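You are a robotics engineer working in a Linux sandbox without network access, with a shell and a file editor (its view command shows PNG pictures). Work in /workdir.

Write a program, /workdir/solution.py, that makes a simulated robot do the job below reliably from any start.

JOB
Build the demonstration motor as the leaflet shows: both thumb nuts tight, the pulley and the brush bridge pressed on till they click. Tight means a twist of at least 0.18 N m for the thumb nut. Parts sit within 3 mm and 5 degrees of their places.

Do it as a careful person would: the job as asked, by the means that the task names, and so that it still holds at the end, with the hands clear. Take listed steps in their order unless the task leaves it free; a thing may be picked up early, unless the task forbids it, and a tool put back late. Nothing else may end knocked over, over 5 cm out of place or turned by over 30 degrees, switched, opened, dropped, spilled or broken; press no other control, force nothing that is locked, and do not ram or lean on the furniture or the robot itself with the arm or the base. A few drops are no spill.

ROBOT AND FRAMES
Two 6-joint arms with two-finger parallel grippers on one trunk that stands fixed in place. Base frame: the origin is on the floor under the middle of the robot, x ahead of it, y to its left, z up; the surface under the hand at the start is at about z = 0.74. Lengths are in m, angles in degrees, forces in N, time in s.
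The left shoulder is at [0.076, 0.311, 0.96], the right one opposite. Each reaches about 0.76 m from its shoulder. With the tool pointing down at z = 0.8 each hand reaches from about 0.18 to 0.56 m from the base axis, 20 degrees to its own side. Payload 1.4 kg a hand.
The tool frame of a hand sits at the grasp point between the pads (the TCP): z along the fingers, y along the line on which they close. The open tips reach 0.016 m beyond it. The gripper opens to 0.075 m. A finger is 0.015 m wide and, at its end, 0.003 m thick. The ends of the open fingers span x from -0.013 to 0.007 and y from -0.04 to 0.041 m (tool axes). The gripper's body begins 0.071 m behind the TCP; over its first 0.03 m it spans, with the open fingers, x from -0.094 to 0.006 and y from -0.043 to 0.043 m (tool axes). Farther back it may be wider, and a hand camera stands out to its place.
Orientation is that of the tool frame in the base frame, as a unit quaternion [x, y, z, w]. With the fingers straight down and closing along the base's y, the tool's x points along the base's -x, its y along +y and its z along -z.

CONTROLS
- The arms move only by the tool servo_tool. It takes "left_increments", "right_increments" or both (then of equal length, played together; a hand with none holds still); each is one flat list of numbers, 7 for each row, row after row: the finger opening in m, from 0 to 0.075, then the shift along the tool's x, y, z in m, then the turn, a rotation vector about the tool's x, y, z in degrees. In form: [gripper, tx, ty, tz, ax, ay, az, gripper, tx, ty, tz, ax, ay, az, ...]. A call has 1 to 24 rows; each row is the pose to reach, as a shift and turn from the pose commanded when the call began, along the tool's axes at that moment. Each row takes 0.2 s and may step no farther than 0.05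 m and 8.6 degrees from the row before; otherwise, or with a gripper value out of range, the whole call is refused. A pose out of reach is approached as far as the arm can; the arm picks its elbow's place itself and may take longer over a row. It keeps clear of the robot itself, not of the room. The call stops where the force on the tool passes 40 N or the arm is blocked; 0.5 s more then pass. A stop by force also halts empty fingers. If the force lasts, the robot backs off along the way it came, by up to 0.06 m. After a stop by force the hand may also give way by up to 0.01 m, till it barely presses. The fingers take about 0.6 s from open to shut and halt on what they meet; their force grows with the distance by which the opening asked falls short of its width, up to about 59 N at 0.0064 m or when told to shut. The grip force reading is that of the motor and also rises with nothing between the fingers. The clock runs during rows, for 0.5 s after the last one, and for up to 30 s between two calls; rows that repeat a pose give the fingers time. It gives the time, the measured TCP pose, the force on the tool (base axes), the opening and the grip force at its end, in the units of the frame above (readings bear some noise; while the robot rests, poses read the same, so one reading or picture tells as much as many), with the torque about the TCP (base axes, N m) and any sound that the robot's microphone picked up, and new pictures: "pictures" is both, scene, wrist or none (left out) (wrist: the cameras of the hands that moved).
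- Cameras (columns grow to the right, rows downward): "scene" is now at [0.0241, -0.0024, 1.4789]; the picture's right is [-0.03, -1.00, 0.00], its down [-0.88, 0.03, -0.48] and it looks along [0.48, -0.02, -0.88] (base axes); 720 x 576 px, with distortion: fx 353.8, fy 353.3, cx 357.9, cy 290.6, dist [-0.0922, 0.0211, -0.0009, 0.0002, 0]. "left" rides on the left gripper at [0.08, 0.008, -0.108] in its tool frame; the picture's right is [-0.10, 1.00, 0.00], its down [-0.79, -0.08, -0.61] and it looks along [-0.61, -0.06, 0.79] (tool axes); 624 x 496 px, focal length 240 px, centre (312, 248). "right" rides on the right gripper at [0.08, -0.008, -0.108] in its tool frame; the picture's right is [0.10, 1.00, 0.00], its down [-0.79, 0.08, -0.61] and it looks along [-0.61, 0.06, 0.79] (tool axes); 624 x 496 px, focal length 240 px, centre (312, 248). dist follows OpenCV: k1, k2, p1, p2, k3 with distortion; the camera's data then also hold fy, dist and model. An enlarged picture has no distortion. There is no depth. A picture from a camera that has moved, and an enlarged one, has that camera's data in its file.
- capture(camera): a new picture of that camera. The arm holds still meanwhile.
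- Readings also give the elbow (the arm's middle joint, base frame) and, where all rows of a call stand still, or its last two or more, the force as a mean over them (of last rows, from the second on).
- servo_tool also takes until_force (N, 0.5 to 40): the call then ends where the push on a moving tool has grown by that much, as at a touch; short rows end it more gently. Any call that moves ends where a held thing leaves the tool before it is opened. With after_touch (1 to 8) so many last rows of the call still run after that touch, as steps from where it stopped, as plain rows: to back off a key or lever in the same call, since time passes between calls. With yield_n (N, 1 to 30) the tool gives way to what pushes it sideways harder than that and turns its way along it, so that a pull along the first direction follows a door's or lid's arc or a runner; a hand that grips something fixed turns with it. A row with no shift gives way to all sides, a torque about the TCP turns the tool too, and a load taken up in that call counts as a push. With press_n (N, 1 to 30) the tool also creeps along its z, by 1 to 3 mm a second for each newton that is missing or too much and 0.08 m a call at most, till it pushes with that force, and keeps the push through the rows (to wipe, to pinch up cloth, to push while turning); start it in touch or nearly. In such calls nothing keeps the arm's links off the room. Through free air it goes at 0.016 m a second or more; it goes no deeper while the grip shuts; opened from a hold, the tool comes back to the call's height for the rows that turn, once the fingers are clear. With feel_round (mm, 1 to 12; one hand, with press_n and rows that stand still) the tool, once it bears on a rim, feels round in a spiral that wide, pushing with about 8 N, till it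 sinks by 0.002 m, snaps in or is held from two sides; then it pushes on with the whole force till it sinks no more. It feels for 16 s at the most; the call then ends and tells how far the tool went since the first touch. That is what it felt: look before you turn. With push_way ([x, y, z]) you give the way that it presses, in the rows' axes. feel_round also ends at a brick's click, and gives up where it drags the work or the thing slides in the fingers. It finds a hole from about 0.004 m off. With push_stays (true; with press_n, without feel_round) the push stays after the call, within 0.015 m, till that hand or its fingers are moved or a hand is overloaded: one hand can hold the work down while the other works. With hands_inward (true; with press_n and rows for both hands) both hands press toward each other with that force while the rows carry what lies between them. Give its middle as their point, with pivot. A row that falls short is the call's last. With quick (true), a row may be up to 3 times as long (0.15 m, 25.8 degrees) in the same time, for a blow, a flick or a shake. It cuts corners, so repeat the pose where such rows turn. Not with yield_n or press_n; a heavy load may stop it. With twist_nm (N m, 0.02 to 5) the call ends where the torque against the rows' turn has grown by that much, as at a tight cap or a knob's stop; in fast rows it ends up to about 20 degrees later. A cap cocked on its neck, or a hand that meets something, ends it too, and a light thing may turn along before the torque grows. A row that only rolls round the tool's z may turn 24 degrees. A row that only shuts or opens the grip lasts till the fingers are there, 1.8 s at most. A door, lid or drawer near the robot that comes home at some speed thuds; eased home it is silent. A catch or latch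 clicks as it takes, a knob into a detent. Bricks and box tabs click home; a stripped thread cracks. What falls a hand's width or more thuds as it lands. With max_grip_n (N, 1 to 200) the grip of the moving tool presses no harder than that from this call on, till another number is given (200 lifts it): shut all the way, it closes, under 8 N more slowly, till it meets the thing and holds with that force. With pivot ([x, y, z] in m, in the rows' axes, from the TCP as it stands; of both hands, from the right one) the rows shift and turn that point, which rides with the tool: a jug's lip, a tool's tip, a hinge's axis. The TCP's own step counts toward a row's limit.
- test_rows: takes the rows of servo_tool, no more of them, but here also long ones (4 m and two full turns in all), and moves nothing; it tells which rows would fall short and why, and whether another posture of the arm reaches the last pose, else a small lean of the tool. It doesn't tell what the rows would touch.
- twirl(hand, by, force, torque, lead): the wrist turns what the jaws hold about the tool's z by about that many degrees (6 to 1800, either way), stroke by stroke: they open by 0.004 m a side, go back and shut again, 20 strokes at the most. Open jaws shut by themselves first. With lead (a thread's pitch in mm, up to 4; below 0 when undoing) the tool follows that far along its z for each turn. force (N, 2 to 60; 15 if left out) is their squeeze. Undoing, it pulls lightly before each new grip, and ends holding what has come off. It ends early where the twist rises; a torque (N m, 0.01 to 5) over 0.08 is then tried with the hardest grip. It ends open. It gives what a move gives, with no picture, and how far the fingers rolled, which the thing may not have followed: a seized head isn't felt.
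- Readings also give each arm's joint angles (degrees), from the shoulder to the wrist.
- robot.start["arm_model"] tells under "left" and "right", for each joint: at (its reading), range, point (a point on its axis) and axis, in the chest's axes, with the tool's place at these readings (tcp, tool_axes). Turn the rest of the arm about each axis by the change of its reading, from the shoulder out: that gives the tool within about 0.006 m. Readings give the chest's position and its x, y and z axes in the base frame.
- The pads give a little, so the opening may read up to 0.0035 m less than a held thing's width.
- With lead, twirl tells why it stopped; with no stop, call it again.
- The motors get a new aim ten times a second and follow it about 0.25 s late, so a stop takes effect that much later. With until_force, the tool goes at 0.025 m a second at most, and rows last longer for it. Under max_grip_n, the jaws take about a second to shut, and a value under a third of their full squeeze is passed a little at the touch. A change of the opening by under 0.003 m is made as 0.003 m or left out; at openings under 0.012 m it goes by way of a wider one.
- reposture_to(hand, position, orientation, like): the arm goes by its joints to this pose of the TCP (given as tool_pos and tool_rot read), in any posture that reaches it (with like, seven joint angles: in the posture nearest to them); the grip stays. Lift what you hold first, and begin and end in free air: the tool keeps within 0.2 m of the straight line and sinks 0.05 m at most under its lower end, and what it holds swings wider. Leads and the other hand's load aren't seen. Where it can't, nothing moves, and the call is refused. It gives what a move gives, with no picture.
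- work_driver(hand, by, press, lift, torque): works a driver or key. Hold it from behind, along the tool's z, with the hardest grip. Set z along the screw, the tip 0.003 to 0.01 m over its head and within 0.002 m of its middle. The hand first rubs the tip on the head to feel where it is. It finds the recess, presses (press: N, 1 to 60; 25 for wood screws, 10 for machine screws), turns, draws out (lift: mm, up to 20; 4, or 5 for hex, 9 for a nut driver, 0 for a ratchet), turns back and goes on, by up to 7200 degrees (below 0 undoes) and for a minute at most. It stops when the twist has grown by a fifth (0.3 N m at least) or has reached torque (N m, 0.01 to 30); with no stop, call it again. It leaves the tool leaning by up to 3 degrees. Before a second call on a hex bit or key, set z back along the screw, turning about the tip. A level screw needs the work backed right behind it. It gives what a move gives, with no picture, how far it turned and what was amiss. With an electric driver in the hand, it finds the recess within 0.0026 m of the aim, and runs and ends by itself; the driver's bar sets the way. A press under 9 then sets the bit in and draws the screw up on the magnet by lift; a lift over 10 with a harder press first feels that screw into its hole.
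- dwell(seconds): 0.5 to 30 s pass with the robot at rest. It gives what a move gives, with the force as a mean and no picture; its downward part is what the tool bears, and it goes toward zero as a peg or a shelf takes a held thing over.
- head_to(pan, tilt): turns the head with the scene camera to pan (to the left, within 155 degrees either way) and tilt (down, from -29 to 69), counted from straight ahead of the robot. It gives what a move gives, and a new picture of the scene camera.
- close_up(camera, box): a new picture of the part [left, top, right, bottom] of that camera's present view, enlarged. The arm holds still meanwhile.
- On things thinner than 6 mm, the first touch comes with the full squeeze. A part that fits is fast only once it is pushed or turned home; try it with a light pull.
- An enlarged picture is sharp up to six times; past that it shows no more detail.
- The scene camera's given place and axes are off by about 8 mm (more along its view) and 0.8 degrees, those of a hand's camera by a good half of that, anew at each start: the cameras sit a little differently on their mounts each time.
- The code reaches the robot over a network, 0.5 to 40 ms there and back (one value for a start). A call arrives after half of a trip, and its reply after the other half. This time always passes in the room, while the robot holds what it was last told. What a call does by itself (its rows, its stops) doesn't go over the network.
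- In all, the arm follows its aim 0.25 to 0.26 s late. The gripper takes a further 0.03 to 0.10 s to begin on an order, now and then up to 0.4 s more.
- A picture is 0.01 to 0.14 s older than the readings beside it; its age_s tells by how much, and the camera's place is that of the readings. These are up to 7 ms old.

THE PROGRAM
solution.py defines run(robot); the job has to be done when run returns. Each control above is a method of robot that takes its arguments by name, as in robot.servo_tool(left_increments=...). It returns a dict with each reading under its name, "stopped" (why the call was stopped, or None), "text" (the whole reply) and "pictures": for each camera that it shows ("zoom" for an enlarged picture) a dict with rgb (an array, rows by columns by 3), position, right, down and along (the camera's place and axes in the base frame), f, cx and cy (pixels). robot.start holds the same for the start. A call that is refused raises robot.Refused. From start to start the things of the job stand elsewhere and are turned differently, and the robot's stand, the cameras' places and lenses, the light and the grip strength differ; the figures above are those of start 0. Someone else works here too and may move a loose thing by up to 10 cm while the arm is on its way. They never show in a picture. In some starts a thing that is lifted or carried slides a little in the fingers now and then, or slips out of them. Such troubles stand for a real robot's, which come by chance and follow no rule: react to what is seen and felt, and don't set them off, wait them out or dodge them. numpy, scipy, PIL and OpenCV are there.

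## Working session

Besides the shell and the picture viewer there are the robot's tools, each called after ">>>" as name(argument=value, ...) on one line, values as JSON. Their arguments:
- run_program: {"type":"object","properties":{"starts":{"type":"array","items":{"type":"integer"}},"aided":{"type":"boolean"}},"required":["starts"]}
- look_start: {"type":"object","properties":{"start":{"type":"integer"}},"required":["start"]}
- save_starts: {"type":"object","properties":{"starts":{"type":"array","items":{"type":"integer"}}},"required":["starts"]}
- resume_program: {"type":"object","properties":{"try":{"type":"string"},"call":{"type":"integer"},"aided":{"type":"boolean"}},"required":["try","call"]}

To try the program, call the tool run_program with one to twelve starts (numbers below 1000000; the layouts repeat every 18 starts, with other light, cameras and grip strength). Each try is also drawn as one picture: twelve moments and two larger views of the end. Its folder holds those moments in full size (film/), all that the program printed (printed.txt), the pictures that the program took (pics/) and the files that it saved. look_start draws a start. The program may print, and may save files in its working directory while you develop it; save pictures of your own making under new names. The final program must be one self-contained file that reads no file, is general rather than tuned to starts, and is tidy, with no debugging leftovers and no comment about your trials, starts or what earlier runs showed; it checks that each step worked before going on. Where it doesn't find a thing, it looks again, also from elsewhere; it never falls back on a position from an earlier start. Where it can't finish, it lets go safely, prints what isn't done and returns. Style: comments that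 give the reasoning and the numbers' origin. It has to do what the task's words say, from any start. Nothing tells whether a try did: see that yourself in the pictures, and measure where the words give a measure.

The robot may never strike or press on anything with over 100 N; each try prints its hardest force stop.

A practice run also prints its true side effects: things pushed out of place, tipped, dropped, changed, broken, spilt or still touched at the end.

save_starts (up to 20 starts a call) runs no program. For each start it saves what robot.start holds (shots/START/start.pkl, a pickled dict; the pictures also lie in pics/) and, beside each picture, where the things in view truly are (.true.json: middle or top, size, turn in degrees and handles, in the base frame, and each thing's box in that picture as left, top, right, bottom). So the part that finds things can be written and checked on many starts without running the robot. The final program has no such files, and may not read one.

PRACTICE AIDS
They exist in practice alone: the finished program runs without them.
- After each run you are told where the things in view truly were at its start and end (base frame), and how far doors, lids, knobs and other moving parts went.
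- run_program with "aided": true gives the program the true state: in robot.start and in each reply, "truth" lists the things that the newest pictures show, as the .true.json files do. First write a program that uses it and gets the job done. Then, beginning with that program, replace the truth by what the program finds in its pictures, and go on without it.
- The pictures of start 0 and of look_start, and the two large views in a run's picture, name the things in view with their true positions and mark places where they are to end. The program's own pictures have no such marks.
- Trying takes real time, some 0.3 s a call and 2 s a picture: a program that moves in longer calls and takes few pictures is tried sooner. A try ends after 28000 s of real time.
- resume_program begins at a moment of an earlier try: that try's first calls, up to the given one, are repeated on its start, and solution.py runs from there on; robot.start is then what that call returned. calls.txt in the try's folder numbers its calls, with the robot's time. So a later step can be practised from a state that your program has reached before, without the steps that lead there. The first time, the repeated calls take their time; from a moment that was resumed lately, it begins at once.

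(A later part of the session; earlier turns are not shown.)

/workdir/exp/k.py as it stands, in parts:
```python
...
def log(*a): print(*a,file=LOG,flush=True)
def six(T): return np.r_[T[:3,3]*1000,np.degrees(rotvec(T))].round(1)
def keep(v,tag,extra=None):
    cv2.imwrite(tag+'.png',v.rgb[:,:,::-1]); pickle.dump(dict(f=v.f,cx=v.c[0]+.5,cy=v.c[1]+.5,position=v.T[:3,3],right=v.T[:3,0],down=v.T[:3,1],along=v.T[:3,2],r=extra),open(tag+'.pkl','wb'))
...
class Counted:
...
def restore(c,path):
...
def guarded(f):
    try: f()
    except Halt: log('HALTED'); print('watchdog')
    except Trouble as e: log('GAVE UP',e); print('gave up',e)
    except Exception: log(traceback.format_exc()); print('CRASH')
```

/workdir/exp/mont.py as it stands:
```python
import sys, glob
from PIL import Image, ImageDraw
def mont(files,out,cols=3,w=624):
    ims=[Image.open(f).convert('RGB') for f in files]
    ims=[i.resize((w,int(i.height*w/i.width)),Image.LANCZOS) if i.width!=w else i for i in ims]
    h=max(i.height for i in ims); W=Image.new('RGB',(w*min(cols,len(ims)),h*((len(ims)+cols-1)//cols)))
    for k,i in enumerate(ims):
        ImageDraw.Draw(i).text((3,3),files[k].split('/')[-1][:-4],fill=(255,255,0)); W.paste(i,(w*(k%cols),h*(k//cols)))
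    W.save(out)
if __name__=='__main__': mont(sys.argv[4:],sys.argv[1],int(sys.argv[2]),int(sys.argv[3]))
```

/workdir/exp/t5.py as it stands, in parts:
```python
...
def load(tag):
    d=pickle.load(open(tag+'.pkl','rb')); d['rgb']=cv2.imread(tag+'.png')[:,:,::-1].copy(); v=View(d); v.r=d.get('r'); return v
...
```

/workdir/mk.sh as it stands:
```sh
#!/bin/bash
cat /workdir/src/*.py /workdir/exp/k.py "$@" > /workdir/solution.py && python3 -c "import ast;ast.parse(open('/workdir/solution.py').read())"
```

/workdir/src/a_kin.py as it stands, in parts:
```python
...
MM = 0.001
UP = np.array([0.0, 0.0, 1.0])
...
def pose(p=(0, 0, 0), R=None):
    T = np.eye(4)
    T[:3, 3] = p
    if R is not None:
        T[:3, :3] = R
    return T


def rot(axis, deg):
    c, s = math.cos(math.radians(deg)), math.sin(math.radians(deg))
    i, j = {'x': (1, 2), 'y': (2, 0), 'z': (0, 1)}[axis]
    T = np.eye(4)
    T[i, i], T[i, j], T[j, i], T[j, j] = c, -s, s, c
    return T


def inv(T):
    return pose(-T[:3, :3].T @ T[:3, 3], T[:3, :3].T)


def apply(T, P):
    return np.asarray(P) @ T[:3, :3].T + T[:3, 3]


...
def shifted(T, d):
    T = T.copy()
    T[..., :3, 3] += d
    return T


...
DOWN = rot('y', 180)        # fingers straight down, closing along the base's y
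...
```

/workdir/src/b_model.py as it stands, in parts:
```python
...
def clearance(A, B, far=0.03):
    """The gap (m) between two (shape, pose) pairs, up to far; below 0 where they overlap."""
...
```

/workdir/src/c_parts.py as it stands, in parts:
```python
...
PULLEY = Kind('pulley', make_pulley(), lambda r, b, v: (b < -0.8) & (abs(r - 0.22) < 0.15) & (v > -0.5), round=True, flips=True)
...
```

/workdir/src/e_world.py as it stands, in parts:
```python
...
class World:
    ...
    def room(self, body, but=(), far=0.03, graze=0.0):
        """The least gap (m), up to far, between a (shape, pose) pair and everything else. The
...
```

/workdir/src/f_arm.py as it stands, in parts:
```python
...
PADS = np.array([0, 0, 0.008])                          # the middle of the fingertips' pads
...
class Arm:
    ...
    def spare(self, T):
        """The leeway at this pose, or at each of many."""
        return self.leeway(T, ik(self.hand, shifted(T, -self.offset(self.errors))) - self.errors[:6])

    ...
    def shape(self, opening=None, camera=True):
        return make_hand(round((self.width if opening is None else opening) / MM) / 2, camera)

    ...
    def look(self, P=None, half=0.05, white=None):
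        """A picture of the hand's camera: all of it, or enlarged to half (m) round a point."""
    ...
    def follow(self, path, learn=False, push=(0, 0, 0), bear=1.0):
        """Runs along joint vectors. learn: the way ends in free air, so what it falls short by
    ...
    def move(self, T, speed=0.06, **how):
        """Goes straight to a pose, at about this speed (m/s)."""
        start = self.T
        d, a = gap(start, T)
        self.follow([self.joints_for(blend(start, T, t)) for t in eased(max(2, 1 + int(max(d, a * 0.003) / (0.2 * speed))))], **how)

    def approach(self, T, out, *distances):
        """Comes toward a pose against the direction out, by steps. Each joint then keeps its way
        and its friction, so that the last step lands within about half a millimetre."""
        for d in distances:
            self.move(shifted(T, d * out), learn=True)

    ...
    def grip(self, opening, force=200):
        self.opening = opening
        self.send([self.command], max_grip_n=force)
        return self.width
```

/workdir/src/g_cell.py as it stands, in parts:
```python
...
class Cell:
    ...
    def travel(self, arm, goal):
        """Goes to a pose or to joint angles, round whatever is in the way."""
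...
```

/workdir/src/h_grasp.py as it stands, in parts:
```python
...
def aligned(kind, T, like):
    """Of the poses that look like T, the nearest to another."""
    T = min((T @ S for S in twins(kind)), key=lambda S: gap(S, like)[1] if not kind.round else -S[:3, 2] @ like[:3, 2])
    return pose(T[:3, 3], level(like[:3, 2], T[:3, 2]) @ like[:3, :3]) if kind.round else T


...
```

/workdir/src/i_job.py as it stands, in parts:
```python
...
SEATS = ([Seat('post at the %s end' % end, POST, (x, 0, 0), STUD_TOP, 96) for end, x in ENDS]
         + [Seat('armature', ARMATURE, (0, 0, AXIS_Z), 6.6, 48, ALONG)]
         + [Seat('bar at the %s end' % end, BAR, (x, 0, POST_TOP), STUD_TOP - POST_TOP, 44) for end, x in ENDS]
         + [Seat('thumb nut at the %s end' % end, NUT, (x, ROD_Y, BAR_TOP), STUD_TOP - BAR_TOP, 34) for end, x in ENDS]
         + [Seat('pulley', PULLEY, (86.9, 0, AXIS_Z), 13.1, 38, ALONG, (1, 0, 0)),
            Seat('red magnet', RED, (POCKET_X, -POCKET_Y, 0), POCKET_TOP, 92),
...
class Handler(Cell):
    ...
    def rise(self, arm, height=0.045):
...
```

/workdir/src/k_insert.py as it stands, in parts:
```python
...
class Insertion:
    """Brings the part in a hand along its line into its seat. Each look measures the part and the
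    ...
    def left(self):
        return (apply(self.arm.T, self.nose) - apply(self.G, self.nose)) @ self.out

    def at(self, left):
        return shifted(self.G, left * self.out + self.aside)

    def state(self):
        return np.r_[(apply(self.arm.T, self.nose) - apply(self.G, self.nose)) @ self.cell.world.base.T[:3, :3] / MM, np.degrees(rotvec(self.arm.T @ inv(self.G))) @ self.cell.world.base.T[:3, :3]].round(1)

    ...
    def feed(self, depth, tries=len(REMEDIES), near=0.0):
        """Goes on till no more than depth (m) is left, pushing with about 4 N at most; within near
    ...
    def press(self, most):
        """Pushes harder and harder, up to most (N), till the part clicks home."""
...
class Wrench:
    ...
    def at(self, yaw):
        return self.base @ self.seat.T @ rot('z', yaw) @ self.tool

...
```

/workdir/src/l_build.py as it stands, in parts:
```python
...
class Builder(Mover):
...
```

```bash
cd /workdir && cat src/j_base.py src/c_parts.py; ls runs/017_start0 | tail -30; tail -5 runs/017_start0/log.txt
```

```text
# ---------------------------------------------------------------- bringing the base within reach

def working_poses():
    """For each step, the hand that does it and tool poses (in the base's frame) of which it needs one."""
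    def tool(x, y, z, yaws, tilts=(-15, 0, 15), rolls=(0,)):
        return [pose(np.array([x, y, z]) * MM) @ rot('x', roll) @ rot('z', yaw) @ DOWN @ rot('y', tilt)
                for yaw in yaws for tilt in tilts for roll in rolls]
    steps = [('left', tool(x, 0, 135, (0, 180))) for _, x in ENDS]
    steps += [('left', tool(x, ROD_Y, 85, (yaw, yaw + 180), (0,))) for _, x in ENDS for yaw in (0, 60, 120)]
    steps += [('right', tool(POCKET_X, y, 135, (90, 270))) for y in (-POCKET_Y, POCKET_Y)]
    steps += [('right', tool(POCKET_X, 0, 110, (0, 180))), ('right', tool(PIN_X, 0, 165, (0, 180)))]
    steps += [('right', tool(130, 0, 58, (0,), (0, 15), (-30, 0, 30)) + tool(135, 0, 55, (180,), (-40, -52), (-30, 0, 30)))]
    return [(hand, np.array(poses)) for hand, poses in steps]


class Mover(Handler):
    """The base often stands beyond where a hand can work on it from above, so it is drawn nearer."""

    def ease(self, B):
        """How handy each of these poses of the base is: the degrees left at the tightest step."""
        arms = {arm.hand: arm for arm in self.arms}
        return np.min([arms[hand].spare(B[:, None] @ poses).max(1) for hand, poses in working_poses()], axis=0)

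    def base_goal(self):
        """The handiest pose to which the base can slide straight, and the parts that lie in that way."""
        world, now = self.world, self.world.base.T
        goals = np.array([now] + [pose((x, y, PLATE)) @ rot('z', yaw_of(now) + a) for x in np.arange(0.28, 0.45, 0.015)
                                  for y in np.arange(-0.12, 0.12, 0.015) for a in range(-40, 41, 10)])
        ease = self.ease(goals)
        merit = np.minimum(ease, 24) - np.array([30 * d + 0.1 * a for d, a in (gap(now, B) for B in goals)])
        merit[0] += 4                                   # a small gain isn't worth a move
        rim = np.array([(x, y, -15) for x in np.linspace(-125, 125, 26) for y in (-65, 65)]
                       + [(x, y, -15) for x in (-125, 125) for y in np.linspace(-65, 65, 14)]) * MM
        fixed = world.boards + [b for b in (world.leaflet,) if b]
        loose = [part for part in world.parts if part.T is not None and part.on_base is None]

        def margin(B):
            P = apply(B, rim)
            return min([0.01] + [-depth_in(shape, apply(inv(T), P)).max() for shape, T in fixed])

        def in_the_way(part, way):
            P = np.vstack([apply(inv(B) @ part.T, part.kind.shape.corners) for B in way])
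            return (np.abs(P[:, :2]) - BASE.high[:2]).max(1).min() < 0.012
        best, least = (merit[0], [now], [part for part in loose if in_the_way(part, [now])]), min(0.008, margin(now) - 0.001)
        for i in np.argsort(-merit):
            if merit[i] <= best[0]:
                break
            way = [blend(now, goals[i], t) for t in np.linspace(0, 1, 9)]
            if world.on_table(apply(goals[i], rim), -0.01).all() and all(margin(B) >= least for B in way[::-1]):
                blockers = [part for part in loose if in_the_way(part, way)]
                best = max(best, (merit[i] - 2.5 * len(set(blockers) - set(best[2])), way, blockers), key=lambda b: b[0])
        log('GOAL', six(now).round(), six(best[1][-1]).round(), 'ease %.0f -> %.0f' % (ease[0], self.ease(best[1][-1][None])[0]), [p.kind.name for p in best[2]])
        return best[1:]

    def base_grip(self, goal):
        """A hand and its pose in the base's frame, with a fingertip down in each pocket."""
        now, options = self.world.base.T, []
        for arm, yaw, tilt in itertools.product(self.arms, (0, 180), range(-35, 31, 5)):
            G = pose((POCKET_X * MM, 0, 0.0035 + 0.006 * abs(math.sin(math.radians(tilt))))) @ rot('z', yaw) @ DOWN @ rot('y', tilt) @ pose((0, 0, -0.016))
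            spare = min(arm.spare(shifted(now @ G, 0.07 * UP)), *(arm.spare(blend(now, goal, t) @ G) for t in (0, 0.5, 1)))
            if spare > 2:
                room = min(self.room(arm, shifted(B @ G, 0.012 * UP), 0.066, [self.world.base] * (B is goal), far=0.004) for B in (now, goal))
                options.append((min(spare, 20) - 0.4 * abs(tilt + 5) + 5000 * room, room, arm, G))
        options = [option for option in options if option[1] > 0.0005]
        if not options:
            raise Trouble('no hand can grip the base')
        return max(options, key=lambda option: option[0])[2:]

    def drag(self, goal):
        """Slides the base by its pockets' walls. It takes about 9 N, or 5 N with half its weight
        lifted, which so soft an arm gives only by aiming far ahead."""
        world, start = self.world, self.world.base.T
        arm, G = self.base_grip(goal)
        self.park(*(other for other in self.arms if other is not arm))
        arm.grip(0.066)
        self.travel(arm, shifted(start @ G, 0.07 * UP))
        seen = self.base_seen(arm, start[:3, 3])
        arm.approach(seen @ G, UP, 0.035, 0.024, 0.015, 0.007, 0)
        if gap(arm.T, seen @ G)[0] > 0.005 or abs(arm.grip(0.0) - 0.0505) > 0.004:
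            raise Trouble('the fingers missed the base\'s pockets')
        pads, across = apply(inv(start) @ arm.T, PADS), start[:3, 1] @ arm.T[:3, 1]
        G, force, span = inv(start) @ arm.T, 5.0, 0.09          # span: the lever of the friction under it

        def base():
            y = arm.T[:3, 1] * across
            turned = rot('z', math.degrees(math.atan2(-y[0], y[1])))
            return shifted(turned, (apply(arm.T, PADS) - apply(turned, pads)) * (1, 1, 0) + PLATE * UP)

        def twist(A, B):
            return np.r_[(B - A)[:2, 3], span * math.radians(wrap(yaw_of(B) - yaw_of(A)))]
        whole = twist(start, goal)
        for _ in range(30):
            now = base()
            left = np.linalg.norm(twist(now, goal))
            log('drag', (twist(now, goal) / MM).round(), force, six(inv(now @ G) @ arm.T).round(1), arm.force)
            if left < 0.007:
                break
            aim = blend(start, goal, min(1.0, (twist(start, now) @ whole / np.linalg.norm(whole) + 0.025) / np.linalg.norm(whole)))
            step = twist(now, aim)
            way = unit(step)
            arm.move(aim @ G, 0.04, push=np.r_[force * way[:2], 6, 0, 0, force * span * way[2]])
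            share = twist(now, base()) @ way / np.linalg.norm(step)
            force = round(min(11.0, max(1.0, force + np.clip(2 * (0.7 - share), -1.5, 1.0))), 1)
        arm.follow([arm.q] * 2)
        world.move_base(base())
        arm.grip(0.066)
        self.rise(arm, 0.07)
        self.park(arm)
        self.locate_base()

    def fetch_base(self):
        for _ in range(5):
            self.reserved, blockers = self.base_goal()
            if blockers:
                self.put_aside(blockers[0])
            elif len(self.reserved) > 1:
                self.drag(self.reserved[-1])
            else:
                break
        self.reserved = []

    def base_seen(self, arm, P):
        """The base's pose as this arm's camera tells it, from a picture round a point."""
        world, view = self.world, arm.look(P, 0.12)
        others = world.bodies([world.base]) + [(arm.shape(camera=False), arm.T)]
        others += [(arm.load.kind.shape, arm.T @ arm.grasp)] if arm.load else []
        found = Fit(None, -1)
        for reach in (0.004, 0.008, 0.016):
            if found.support < 0.72:
                prior = world.base.T, (reach, reach, 0.002, 0.6, 0.6, 500 * reach)
                found = max(found, fit(BASE.shape, world.base.T, [view], others, reach, prior), key=lambda f: f.support)
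        note('base', view, [(BASE.shape, found.T)] + others, '%.2f' % found.support, found.count, six(inv(world.base.T) @ found.T))
        if found.support < 0.55:
            raise Trouble('the base is not where it was')
        if gap(found.T, world.base.T)[0] > 0.003 or gap(found.T, world.base.T)[1] > 1.5:
            world.move_base(found.T)
        return found.T


# ---------------------------------------------------------------- the kit and the hand
# All sizes in mm, measured by fitting these shapes to enlarged pictures. The base's frame lies
# on its plate: x toward the pulley's end, y toward the blue pocket and the threaded studs.

TABLE, BOARD, PLATE = 0.74, 0.746, 0.758        # heights of the three surfaces (m)
POST_X, ROD_Y, ROD_TOP, STUD_TOP = 70, 16, 64, 73
PIN_X, PIN_Y, PIN_TOP = -41, 19, 13.5
POCKET_X, POCKET_Y, POCKET_TOP = 12, 36, 12.2
POST_TOP, AXIS_Z = 53.6, 50                     # a post's height, and the shaft's in its slot


def make_base():
    s = Shape(3)
    s.box(-125, 125, -65, 65, -14.7, 0, bevel=1.5, step=6)
    s.block(-120, 120, -60, 60, -18, -14)
    for x in (-POST_X, POST_X):
        for y, top in ((-ROD_Y, ROD_TOP), (ROD_Y, STUD_TOP)):
            s.cylinder(2.9, 3, top - 1.5, (x, y), ends=())
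            s.ring(1.75, top, 1, (x, y))
    for y in (-PIN_Y, PIN_Y):
        s.cylinder(1.9, 1, PIN_TOP - 2, (PIN_X, y), ends=())
    for y in (-POCKET_Y, POCKET_Y):
        x0, x1, y0, y1 = POCKET_X - 29.4, POCKET_X + 29.4, y - 14.4, y + 14.4
        s.prism([(x0, y0), (x1, y0), (x1, y1), (x0, y1)], 0, POCKET_TOP)
        s.prism([(x0 + 3.8, y0 + 3.8), (x0 + 3.8, y1 - 3.8), (x1 - 3.8, y1 - 3.8), (x1 - 3.8, y0 + 3.8)], 0, 8, ends=(0,))
        for wall in ((x0, x1, y0, y0 + 3.8), (x0, x1, y1 - 3.8, y1), (x0, x0 + 3.8, y0, y1), (x1 - 3.8, x1, y0, y1)):
            s.block(*wall, 0, POCKET_TOP - 0.8)
    for x in (-108, -90):                       # the two terminals
        s.cylinder(6.1, 0, 4, (x, -48), n=12)
        s.cylinder(4.5, 4, 12.2, (x, -48), n=12, ends=(1,))
    return s.done()


def make_post():
    s = Shape(2)
    half = [(26, 0), (26, POST_TOP), (5.6, POST_TOP), (3.35, 51.4), (3.35, 47)]
    s.prism(half + [(-y, z) for y, z in half[::-1]], -8.9, 8.9, axis=0)
    s.block(-9, 9, -26, 26, 0, 47)
    for k in (-1, 1):
        s.solid([(x, k * y, z) for x in (-9, 9) for y, z in half[:4] + [(3.35, 0)]])
        s.ring(3.5, POST_TOP, 1, (0, k * ROD_Y))
        s.ring(3.5, 0, -1, (0, k * ROD_Y))
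        s.edge((-9, k * 8.2, POST_TOP), (9, k * 8.2, POST_TOP), UP, UP)         # where the brass ends
        for x in (-1, 1):
            s.edge((8.9 * x, k * 8.2, 47), (8.9 * x, k * 8.2, POST_TOP), (x, 0, 0), (x, 0, 0))
            s.edge((8.9 * x, k * 8.2, 47), (8.9 * x, k * 3.35, 47), (x, 0, 0), (x, 0, 0))
    return s.done()


def make_bar():
    s = Shape(2)
    s.box(-9, 9, -26, 26, 0, 12, bevel=0.5)
    for y in (-ROD_Y, ROD_Y):
        s.ring(3.5, 12, 1, (0, y))
        s.ring(3.5, 0, -1, (0, y))
    return s.done()


def make_magnet():
    s = Shape(2.5)
    s.box(-25, 25, -10, 10, 0, 70, bevel=1.0)
    return s.done()


def make_nut():
    s = Shape(2)
    s.cylinder(13, 3.8, 15, n=12)
    s.cylinder(8, 0, 3.8, ends=(0,))
    s.ring(3.25, 15, 1)
    s.ring(3.25, 0, -1)
    return s.done()


def make_pulley():
    s = Shape(2)
    s.cylinder(17, 0, 5, n=32)
    s.cylinder(13.3, 5, 10, ends=())
    s.cylinder(17, 10, 15, n=32)
    s.ring(4, 15, 1, step=1)
    s.ring(4, 0, -1, step=1)
    return s.done()


def make_armature():
    """Along z, from the commutator's end to the pulley's; 0 is midway between the spacers."""
    s = Shape(2)
    for r, lo, hi, ends in ((2.95, -85, -60.8, (0,)), (5.95, -60.8, -52.6, (0,)), (7, -52.6, -30.5, (0, 1)),
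                            (2.95, -30.5, -22, ()), (5.95, 46, 60.8, (1,)), (2.95, 60.8, 81.8, ()),
                            (4.95, 81.8, 86.9, (0, 1)), (2.95, 86.9, 99.5, (1,))):
        s.cylinder(r, lo, hi, ends=ends)
    s.cylinder(22.2, -13.3, 37.5, n=36)
    s.solid([(*p, z) for z, r in ((-22, 10), (-17, 19), (41, 19), (46, 10)) for p in circle(r, 10)])
    return s.done()


def make_cradle():
    """The two wooden rests, in the frame of an armature that lies with its x down."""
    s = Shape(6)
    for z in (-70, 70):
        s.box(-3, 30, -20, 20, z - 7, z + 7)
    return s.done()


def make_bridge():
    s = Shape(2.5)
    s.prism([(-26, 0), (-12, 0), (-12, 66.5), (12, 66.5), (12, 0), (26, 0), (26, 80), (-26, 80)], -8, 8, axis=0)
    s.block(-8, 8, -26, 26, 66.5, 80)
    for k in (-1, 1):
        s.block(-8, 8, k * 12, k * 26, 0, 68)
        s.block(-4, 4, k * 7, k * 12, 45, 56)       # the brushes
        s.ring(2.4, 0, -1, (0, k * PIN_Y))
    return s.done()


@functools.lru_cache(maxsize=None)
def make_hand(half, camera=True):
    """The hand in the tool's frame, each finger half (mm) from the middle: they are thin plates
    with a straight edge on the camera's side and a slanting one on the other."""
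    s = Shape(1.5)
    cuts = [(16, -4.9, 0, 2.7), (-10.7, -25.4, 0, 7.6), (-45, -60, 4.6, 20.8)]    # z, back x, inner y, outer y
    for side in (-1, 1):
        rims = [np.array([(7, half + y0, z), (7, half + y1, z), (x, half + y1, z), (x, half + y0, z)]) * (1, side, 1)
                for z, x, y0, y1 in cuts]
        for A, B in zip(rims, rims[1:]):
            s.solid(np.vstack([A, B]))
            faces = [unit(np.cross(A[(i + 1) % 4] - A[i], B[i] - A[i])) for i in range(4)]
            faces = [n * np.sign(n @ (a - A.mean(0))) for n, a in zip(faces, A)]
            for i in range(4):
                s.edge(A[i], B[i], faces[i], faces[i - 1], sharp=False)
                if A is rims[0]:
                    s.edge(A[i], A[(i + 1) % 4], faces[i], (0, 0, 1), sharp=False, step=1)
        s.solid([(x, side * (half + y), z) for z, back, out in ((-45, -60, 21), (-56, -90, 29), (-68, -90, 29))
                 for x in (8, back) for y in (0, out)])
    s.block(-94, 9, -45, 45, -84, -58)
    s.block(-76, -12, -32, 32, -160, -84)
    if camera:
        s.solid([(x, y, z) for y in (-30, 30) for x, z in ((-12, -100), (64, -118), (98, -91), (114, -112), (80, -145), (-12, -145))])
    return s.done()


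class Kind:
    """A kind of thing. paint tells its colour from the tones (see tones). round: it may stand
    turned any way about its z. flips: it looks the same upside down. tilts: the angles between
    its z and the vertical at which it may be found."""

    def __init__(self, name, shape, paint, round=False, flips=False, tilts=None):
        self.name, self.shape, self.paint, self.round, self.flips = name, shape, paint, round, flips
        self.low, self.high = shape.low, shape.high
        self.middle, self.size = (self.low + self.high) / 2, self.high - self.low
        self.radius = np.linalg.norm(shape.corners - self.middle, axis=1).max()
        ups = [(math.sin(t) * math.cos(a), math.sin(t) * math.sin(a), math.cos(t))
               for t in np.radians(tilts or range(0, 91 if flips else 181, 15))
               for a in ([0] if round else np.linspace(-np.pi / 2, np.pi / 2, 1 + 2 * int(6 * math.sin(t) + 0.5)))]
        self.attitudes = np.array([rot('z', yaw)[:3, :3] @ level(up) for up in ups
                                   for yaw in range(0, 1 if round and abs(up[2]) > 0.999 else 360, 4 if tilts else 10)])


# The colour limits lie between the clusters that the kit's paints form in the tones.
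BASE = Kind('base', make_base(), lambda r, b, v: (abs(r) < 0.12) & (abs(b) < 0.12) & (v > -0.5), tilts=(0,))
POST = Kind('post', make_post(), lambda r, b, v: (v < -0.8) & (r < 0.15) & (abs(b) < 0.3))
BAR = Kind('bar', make_bar(), lambda r, b, v: (abs(r + 0.02) < 0.06) & (abs(b - 0.07) < 0.05) & (v > -0.6) | (v > 0.3) & (b > -0.1),
           flips=True)
NUT = Kind('nut', make_nut(), lambda r, b, v: (b < -0.55) & (r < 0.4) | (v > 0.3) & (b < -0.15), round=True)
PULLEY = Kind('pulley', make_pulley(), lambda r, b, v: (b < -0.8) & (abs(r - 0.22) < 0.15) & (v > -0.5), round=True, flips=True)
ARMATURE = Kind('armature', make_armature(), lambda r, b, v: (r > 0.3) & (b < -0.5) & (r > -0.42 * b) | (v < -0.6) & (b < 0.15) & (r > -0.1),
                round=True, tilts=(80, 90, 100))
RED = Kind('red magnet', make_magnet(), lambda r, b, v: (r > 0.65) & (b > -0.3), flips=True)
BLUE = Kind('blue magnet', make_magnet(), lambda r, b, v: (r < -0.28) & (b > 0.4), flips=True)
BRIDGE = Kind('bridge', make_bridge(), lambda r, b, v: (abs(r - 0.47) < 0.14) & (abs(b + 0.33) < 0.15) & (v < -0.3))
CRADLE = make_cradle()
for kind, mass in ((POST, 0.06), (BAR, 0.025), (NUT, 0.03), (PULLEY, 0.03), (ARMATURE, 0.36), (RED, 0.2), (BLUE, 0.2), (BRIDGE, 0.05)):
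    kind.mass = mass


def is_table(r, b, v):
    return (abs(r + 0.2) < 0.07) & (abs(b - 0.21) < 0.07) & (v > -0.9)


def is_green_board(r, b, v):
    return (abs(r + 0.37) < 0.07) & (abs(b + 0.13) < 0.07) & (v > -0.9)


def is_cream_board(r, b, v):
    return (abs(r - 0.01) < 0.06) & (abs(b + 0.04) < 0.06) & (v > -0.6)
n042_held.pkl
n042_held.png
n043_base.jpg
n043_base.pkl
n043_base.png
n044_base.jpg
n044_base.pkl
n044_base.png
n045_base.jpg
n045_base.pkl
n045_base.png
n046_seated.jpg
n046_seated.pkl
n046_seated.png
n047_base.jpg
n047_base.pkl
n047_base.png
n048_base.jpg
n048_base.pkl
n048_base.png
n049_seated.jpg
n049_seated.pkl
n049_seated.png
pics
printed.txt
solution.py
sq0.pkl
sq0.png
sq1.pkl
sq1.png
  File "solution.py", line 2476, in go
    c.travel(arm,shifted(w.at(w.yaws[0]),0.035*UP)); w.base=c.base_seen(arm,w.at(0)[:3,3]); arm.approach(w.at(w.yaws[0]),UP,0.02,0.008,0)
                              ~~~~~~^^^
IndexError: list index out of range
```

View /workdir/runs/017_start0/n049_seated.jpg

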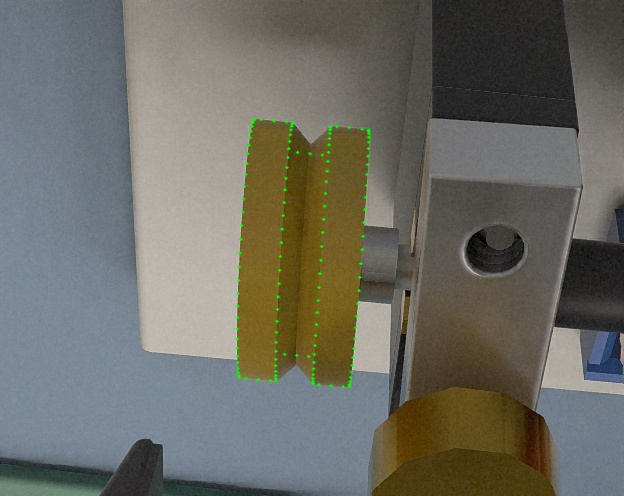

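View /workdir/start0/pics/000_scene.png

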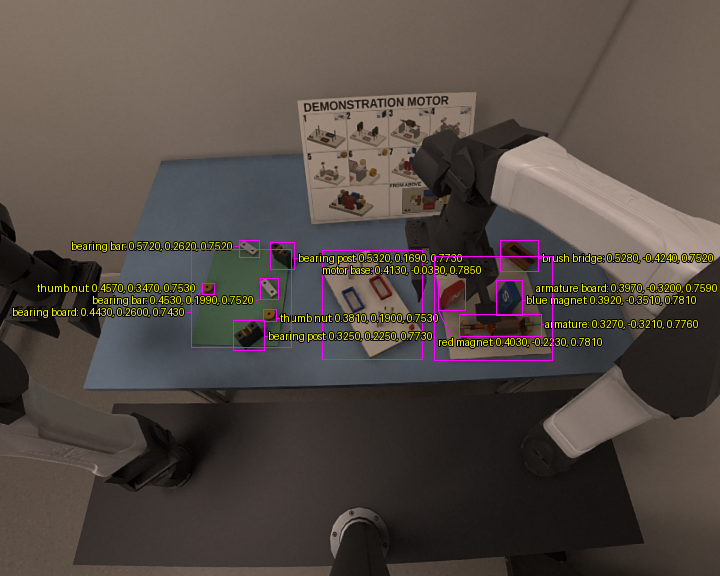

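```bash
cd /workdir && grep -n -i 'heard\|snap\|click' runs/01[2-7]*/log.txt | cut -c1-260 | head -30; sed -n '/press_pulley/,$p' runs/017_start0/log.txt | grep SAYS | cut -c1-300 | head -30; cat runs/017_start0/printed.txt | tail; tail -60 runs/017_start0/calls.txt | cut -c1-200 | head -5
```

```text
runs/015_start0/log.txt:829:  SAYS 644 servo_tool ["right joints allow a turn about the tool's z of: [60.0, -180.0]", 'heard: snap']
runs/015_start0/log.txt:848:  SAYS 654 servo_tool ["right joints allow a turn about the tool's z of: [60.0, -180.0]", 'heard: pop']
Trying again: the base is not where it was
CRASH
649 938.5 s servo_tool
650 939.7 s servo_tool
651 941.0 s servo_tool
652 942.2 s servo_tool
653 943.5 s servo_tool
```

```bash
cd /workdir && ls; ls runs | tail -40; ls *.png *.jpg 2>/dev/null | head -30
```

```text
exp
lg
mk.sh
pics
runs
shots
solution.py
src
start0
005_start1
005_start10
005_start11
005_start12
005_start2
005_start3
005_start4
005_start5
005_start6
005_start7
005_start8
005_start9
006_start13
007_start13
007_start14
007_start15
007_start16
007_start17
008_start0
008_start1
009_start0
009_start1
010_start0
010_start4
011_start2
012_start0
012_start4
013_start0
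013_start1
014_start0
014_start14
014_start5
015_start0
015_start12
015_start13
015_start4
015_start5
015_start9
016_start0
017_start0
```

```bash
cd /workdir; sed -n 815,860p runs/015_start0/log.txt | cut -c1-200; ls pics | head; ls shots | head -3; ls shots/0
```

```text
  feed 0 [-0.2  0.3  5.2  0.2 -0.   0.2] [-0.3  1.2  0.2]
CHECKPOINT press_bridge call 637 sim 858 wall 1325 cpu 41
  SAYS 638 servo_tool ["right joints allow a turn about the tool's z of: [60.0, -180.0]"]
  feed 0 [-0.1  0.5  1.   0.2 -0.1  0.3] [0.2 0.4 0. ]
  SAYS 639 servo_tool ["right joints allow a turn about the tool's z of: [60.0, -180.0]"]
  press 2 [-0.   0.5  0.4  0.2 -0.1  0.1] [-1.1 -0.9  3. ] False
  SAYS 640 servo_tool ["right joints allow a turn about the tool's z of: [60.0, -180.0]"]
  press 4 [-0.1  0.5  0.2  0.2 -0.1  0.1] [-0.1  0.4  5.1] False
  SAYS 641 servo_tool ["right joints allow a turn about the tool's z of: [60.0, -180.0]"]
  press 6 [ 0.   0.1 -0.2  0.1 -0.   0. ] [-1.3 -2.   6.7] False
  SAYS 642 servo_tool ["right joints allow a turn about the tool's z of: [60.0, -180.0]"]
  press 8 [ 0.2  0.1 -0.6 -0.   0.1  0. ] [-1.4 -0.9  8.6] False
  SAYS 643 servo_tool ["right joints allow a turn about the tool's z of: [60.0, -180.0]"]
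  press 10 [-0.3  0.  -0.9 -0.   0.1  0.1] [-0.8 -1.1 12.9] False
  SAYS 644 servo_tool ["right joints allow a turn about the tool's z of: [60.0, -180.0]", 'heard: snap']
  press 12 [-0.9 -0.1 -1.9 -0.   0.1  0.1] [ 0.4  0.7 13.7] False
  SAYS 645 servo_tool ["right joints allow a turn about the tool's z of: [60.0, -180.0]"]
  press 14 [-0.8 -0.4 -2.1 -0.   0.1  0.1] [ 0.4  0.9 17.4] False
  SAYS 646 servo_tool ["right joints allow a turn about the tool's z of: [60.0, -180.0]"]
  press 16 [-0.9 -0.9 -2.5 -0.1  0.1 -0. ] [ 0.3  0.6 18.3] False
  SAYS 647 servo_tool ["right joints allow a turn about the tool's z of: [60.0, -180.0]"]
  press 18 [-1.  -1.1 -2.7 -0.1  0.2 -0. ] [-0.1  0.  20.8] False
  SAYS 648 servo_tool ["right joints allow a turn about the tool's z of: [60.0, -180.0]"]
  press 20 [-0.9 -1.3 -2.9 -0.1  0.1  0.1] [ 0.4  0.4 22.5] False
  SAYS 649 servo_tool ["right joints allow a turn about the tool's z of: [60.0, -180.0]"]
  press 22 [-1.9 -3.4 -3.9 -0.5  0.3  0.2] [-0.4 -0.5 25.8] False
  SAYS 650 servo_tool ["right joints allow a turn about the tool's z of: [60.0, -180.0]"]
  press 24 [-1.1 -1.7 -3.3 -0.3  0.3  0.2] [-1.2 -2.8 26.6] False
  SAYS 651 servo_tool ["right hand out of reach, approached as far as the arm can: row 2 (row 2: the arm would meet the robot's body; short by 0.003 m and 0.0 degrees)", "right joints allow a turn abo
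  press 26 [-2.6 -3.6 -4.9 -0.5  0.6  0.2] [-0.9 -1.3 28.3] False
  SAYS 652 servo_tool ["right joints allow a turn about the tool's z of: [60.0, -180.0]"]
n127_held bridge 0.44 [-3.  -0.   2.4  0.1 -1.1  0.2]
TROUBLE the bridge doesn't lie in the fingers as it should
  SAYS 654 servo_tool ["right joints allow a turn about the tool's z of: [60.0, -180.0]", 'heard: pop']
  SAYS 655 servo_tool ["right joints allow a turn about the tool's z of: [150.0, -90.0]"]
n128_held bridge 0.82 [-0.3  0.1 -0.3  0.1  0.6 -0.5]
  SAYS 657 servo_tool ["right joints allow a turn about the tool's z of: [150.0, -90.0]"]
  SAYS 658 servo_tool ["right joints allow a turn about the tool's z of: [150.0, -90.0]"]
  SAYS 659 servo_tool ["right joints allow a turn about the tool's z of: [150.0, -90.0]"]
  SAYS 660 servo_tool ["right joints allow a turn about the tool's z of: [150.0, -90.0]"]
  SAYS 661 servo_tool ["right joints allow a turn about the tool's z of: [150.0, -90.0]"]
down [ 2.6 -1.1 -0.8 -0.3 -0.5 -0.1]
  SAYS 662 servo_tool ["right joints allow a turn about the tool's z of: [150.0, -90.0]"]
  SAYS 663 servo_tool ["right joints allow a turn about the tool's z of: [150.0, -90.0]"]
  SAYS 664 servo_tool ["right joints allow a turn about the tool's z of: [150.0, -90.0]"]
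  SAYS 665 servo_tool ["right joints allow a turn about the tool's z of: [130.0, -130.0]"]
0
1
10
pics
start.pkl
```

```bash
cd /workdir && python3 exp/mont.py /tmp/m.png 2 800 runs/017_start0/n040_held.png runs/017_start0/n042_held.png runs/017_start0/sq0.png runs/017_start0/sq1.png; ls runs/001* runs/002* runs/003* | head -60
```

```text
runs/002_start0:
calls.txt
film
film.png
pics
printed.txt
solution.py

runs/003_start0:
calls.txt
film
film.png
pics
printed.txt
solution.py

runs/003_start1:
calls.txt
film
film.png
pics
printed.txt
solution.py

runs/003_start2:
calls.txt
film
film.png
pics
printed.txt
solution.py

runs/003_start3:
calls.txt
film
film.png
pics
printed.txt
solution.pyls: cannot access 'runs/001*': No such file or directory
```

View /tmp/m.png

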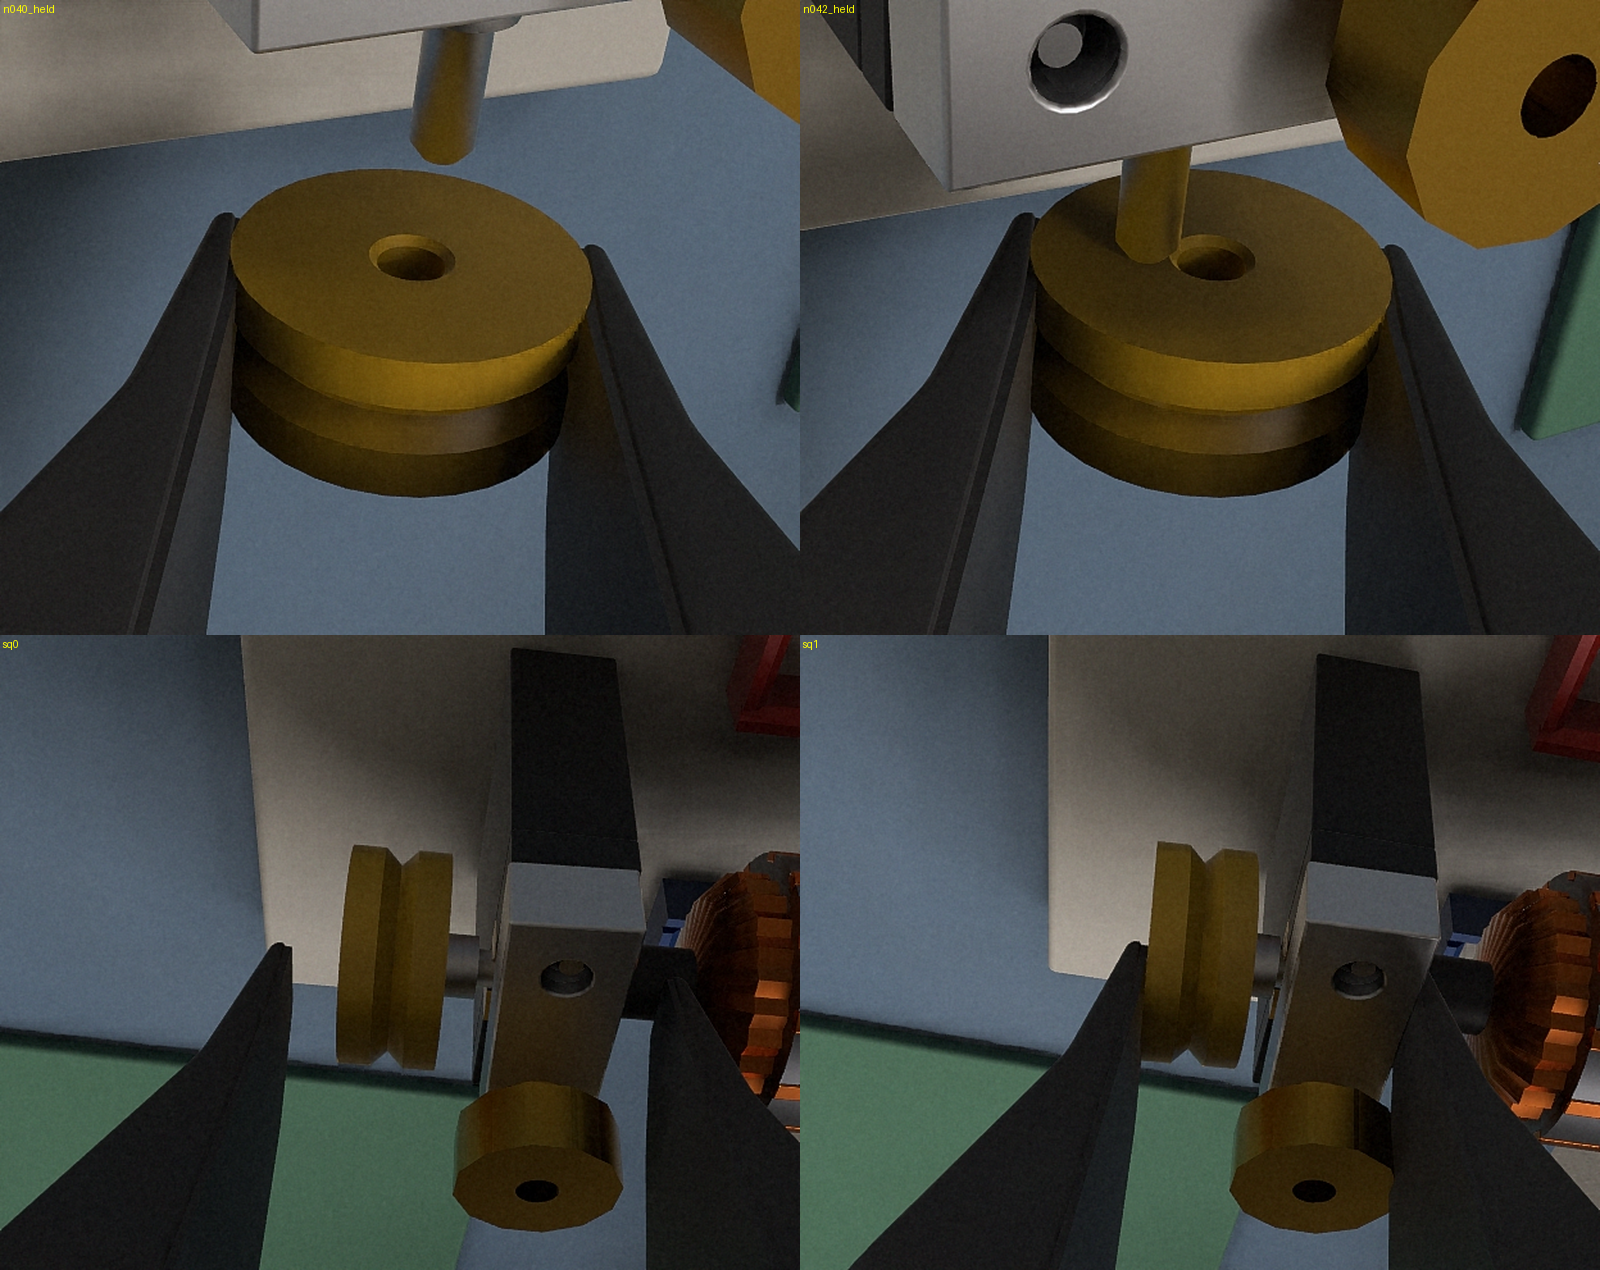

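```bash
cd /workdir && cat > /tmp/z.py <<'E'
import cv2,pickle,numpy as np
out=[]
for n,c in (('n046_seated',None),('sq0',(362,250)),('sq1',(362,250)),('n049_seated',(375,262))):
    im=cv2.imread(f'runs/017_start0/{n}.png'); d=pickle.load(open(f'runs/017_start0/{n}.pkl','rb'))
    if d['r']:
        T=d['r']['things'][0]; print(n,'camera in pulley frame',(np.linalg.inv(T)@np.r_[d['position'],1])[:3]*1000)
    c=c or (312,248); w=60 if n!='n046_seated' else 200
    cr=im[c[1]-w:c[1]+w,c[0]-w:c[0]+w]; cr=(255*(cr/255.)**0.6).astype('uint8'); out.append(cv2.resize(cr,(480,480),interpolation=cv2.INTER_CUBIC))
cv2.imwrite('/tmp/m.png',np.hstack(out))
E
python3 /tmp/z.py; ls runs/017_start0/film; ls runs/002_start0/pics runs/003_start0/pics | head -40
```

```text
n046_seated camera in pulley frame [-151.56102774  -93.87492323   67.26864652]
n049_seated camera in pulley frame [-151.90673627 -116.14506664    4.06379148]
00_331s.png
01_370s.png
02_414s.png
03_460s.png
04_515s.png
05_576s.png
06_607s.png
07_679s.png
08_753s.png
09_839s.png
10_932s.png
11_1012s.png
runs/002_start0/pics:
000_left.json
000_left.png
000_right.json
000_right.png
000_scene.json
000_scene.png
001_scene.json
001_scene.png
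002_zoom.json
002_zoom.png
003_zoom.json
003_zoom.png
004_zoom.json
004_zoom.png
005_zoom.json
005_zoom.png
006_zoom.json
006_zoom.png
007_zoom.json
007_zoom.png
008_zoom.json
008_zoom.png
009_zoom.json
009_zoom.png

runs/003_start0/pics:
000_left.json
000_left.png
000_right.json
000_right.png
000_scene.json
000_scene.png
002_scene.json
002_scene.png
003_zoom.json
003_zoom.png
004_zoom.json
004_zoom.png
005_zoom.json
```

View /tmp/m.png

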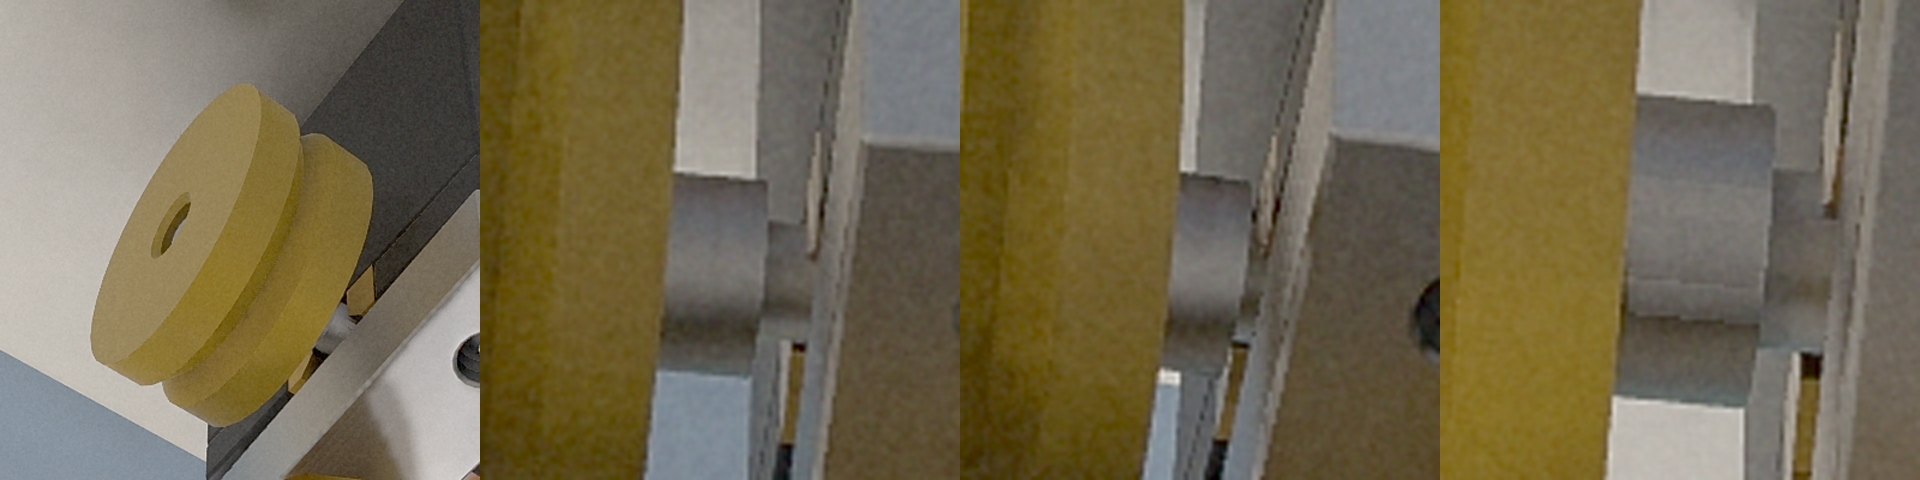

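```bash
cd /workdir && cat > exp/x.py <<'E'
def brace(c, arm, other, force):
    base=c.world.base.T; opts=[]
    for (x,y),yaw,t in itertools.product(((-108,0),(-108,35),(-45,50),(-45,-50),(12,36),(12,-36)),range(0,360,30),(0,-15,15)):
        T=base@pose((x*MM,y*MM,0.001))@rot('z',yaw)@DOWN@rot('y',t)@pose((0,0,-0.016))
        s=min(arm.spare(T),arm.spare(shifted(T,0.06*UP)))
        if s>5:
            r=c.room(arm,shifted(T,0.012*UP),0.0,far=0.01); d=clearance((arm.shape(0.0),T),(other.shape(),other.T),0.15)
            opts.append((min(s,15)+1500*r+200*d-0.2*abs(t),s,r,d,(x,y,yaw,t),T))
    opts.sort(key=lambda o:-o[0])
    for o in opts[:4]: log('  opt',o[:5])
    T=opts[0][-1]; arm.grip(0.0,15); c.world.extra=[(other.shape(),other.T)]; c.travel(arm,shifted(T,0.05*UP)); c.world.extra=[]
    arm.approach(T,UP,0.02,0.008,0)
    for f in range(5,force+1,5):
        arm.move(shifted(arm.T,-0.002*UP),push=-f*UP); log('  brace',f,six(inv(T)@arm.T),arm.force)
def truth(c,tag):
    r=c.robot.capture(camera='scene')
    for t in r.get('truth',[]):
        if any(k in str(t) for k in ('pulley','armature','motor base')): log('  T',tag,t)
def run(robot):
    c=Builder(Counted(robot)); restore(c,'/workdir/runs/017_start0/cp_press_pulley.pkl')
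    def go():
        arm=[a for a in c.arms if a.load][0]; other=[a for a in c.arms if a is not arm][0]; seat=SEATS[7]; base=c.world.base.T
        place=aligned(PULLEY,inv(base)@arm.T@arm.grasp,seat.T); place[:3,3]=seat.T[:3,3]
        if place[:3,2]@seat.out<0: place=place@pose((0,0,-0.015))
        job=Insertion(c,arm,seat,place); log('state',job.state(),arm.hand)
        job.G=shifted(arm.T,-0.0076*job.out); log('state',job.state())
        def pull():
            arm.follow([arm.q]*2); a=job.left(); arm.move(job.at(a+0.003),push=2*job.out); log('  pull',round((job.left()-a)/MM,1),arm.force); arm.follow([arm.q]*2)
        job.feed(0.002,3); truth(c,'fed'); job.press(10); log(arm.reply['text']); truth(c,'10'); pull(); truth(c,'pulled')
        job.feed(0.002,3)
        brace(c,other,arm,20)
        for force in range(4,33,2):
            a=job.left(); arm.move(job.at(a-0.002),push=-force*job.out); log('  press',force,job.state(),arm.force,other.force,arm.clicked)
            if arm.clicked or a-job.left()>0.006: break
        keep(arm.look(apply(arm.T,PADS),0.04),'pressed'); truth(c,'max')
        arm.follow([arm.q]*3); pull(); truth(c,'end')
        other.follow([other.q]*3); c.rise(other)
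    guarded(go)
E
./mk.sh exp/x.py; grep -n "extra" src/e_world.py | head
```

```text
54:        self.extra = []                                 # the hand, while its camera's picture is searched
58:        return things + [b for b in (self.cradle, self.leaflet) if b] + self.extra
```

>>> resume_program(try="017_start0", call=656, aided=true)

```text
start 0: the program ran to its end; ended at 964 s after 18 calls; force stops 0; side effects: dm pulley is still touched; picture: runs/018_start0/film.png
truly, at the start (base frame, m): motor base middle [0.413, -0.038, 0.785], turned 25.0 degrees; bearing post middle [0.325, 0.225, 0.773], turned 40.0 degrees; bearing bar middle [0.572, 0.262, 0.752], turned 141.0 degrees; bearing post middle [0.532, 0.169, 0.773], turned 141.0 degrees; bearing bar middle [0.453, 0.199, 0.752], turned -51.0 degrees; armature middle [0.327, -0.321, 0.776], turned 1.0 degrees; red magnet middle [0.403, -0.223, 0.781], turned -59.0 degrees; blue magnet middle [0.392, -0.351, 0.781], turned 8.0 degrees; thumb nut middle [0.457, 0.347, 0.753], turned 64.0 degrees; thumb nut middle [0.381, 0.19, 0.753], turned -25.0 degrees; pulley middle [0.566, -0.208, 0.747], turned 11.0 degrees; brush bridge middle [0.528, -0.424, 0.752], turned -51.0 degrees; armature board middle [0.397, -0.32, 0.759], turned -89.0 degrees; bearing board middle [0.443, 0.26, 0.743], turned -93.0 degrees
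truly, at the end (base frame, m): motor base middle [0.349, 0.042, 0.785], turned -4.0 degrees; bearing post middle [0.279, 0.048, 0.785], turned -4.0 degrees; bearing bar middle [0.419, 0.038, 0.818], turned 178.0 degrees; bearing post middle [0.42, 0.038, 0.785], turned 176.0 degrees; bearing bar middle [0.28, 0.047, 0.818], turned -4.0 degrees; armature middle [0.357, 0.042, 0.808], turned -94.0 degrees; red magnet middle [0.403, -0.223, 0.781], turned -59.0 degrees; thumb nut middle [0.281, 0.063, 0.831], turned 81.0 degrees; thumb nut middle [0.42, 0.053, 0.831], turned 39.0 degrees; pulley middle [0.456, 0.036, 0.809], turned -92.0 degrees; brush bridge middle [0.528, -0.424, 0.752], turned -51.0 degrees; bearing board middle [0.443, 0.26, 0.743], turned -93.0 degrees; motor leaflet middle [0.759, -0.1, 0.873], turned -87.0 degrees; armature board middle [0.397, -0.32, 0.759], turned -89.0 degrees
gave up the way leaves the right arm's reach
```

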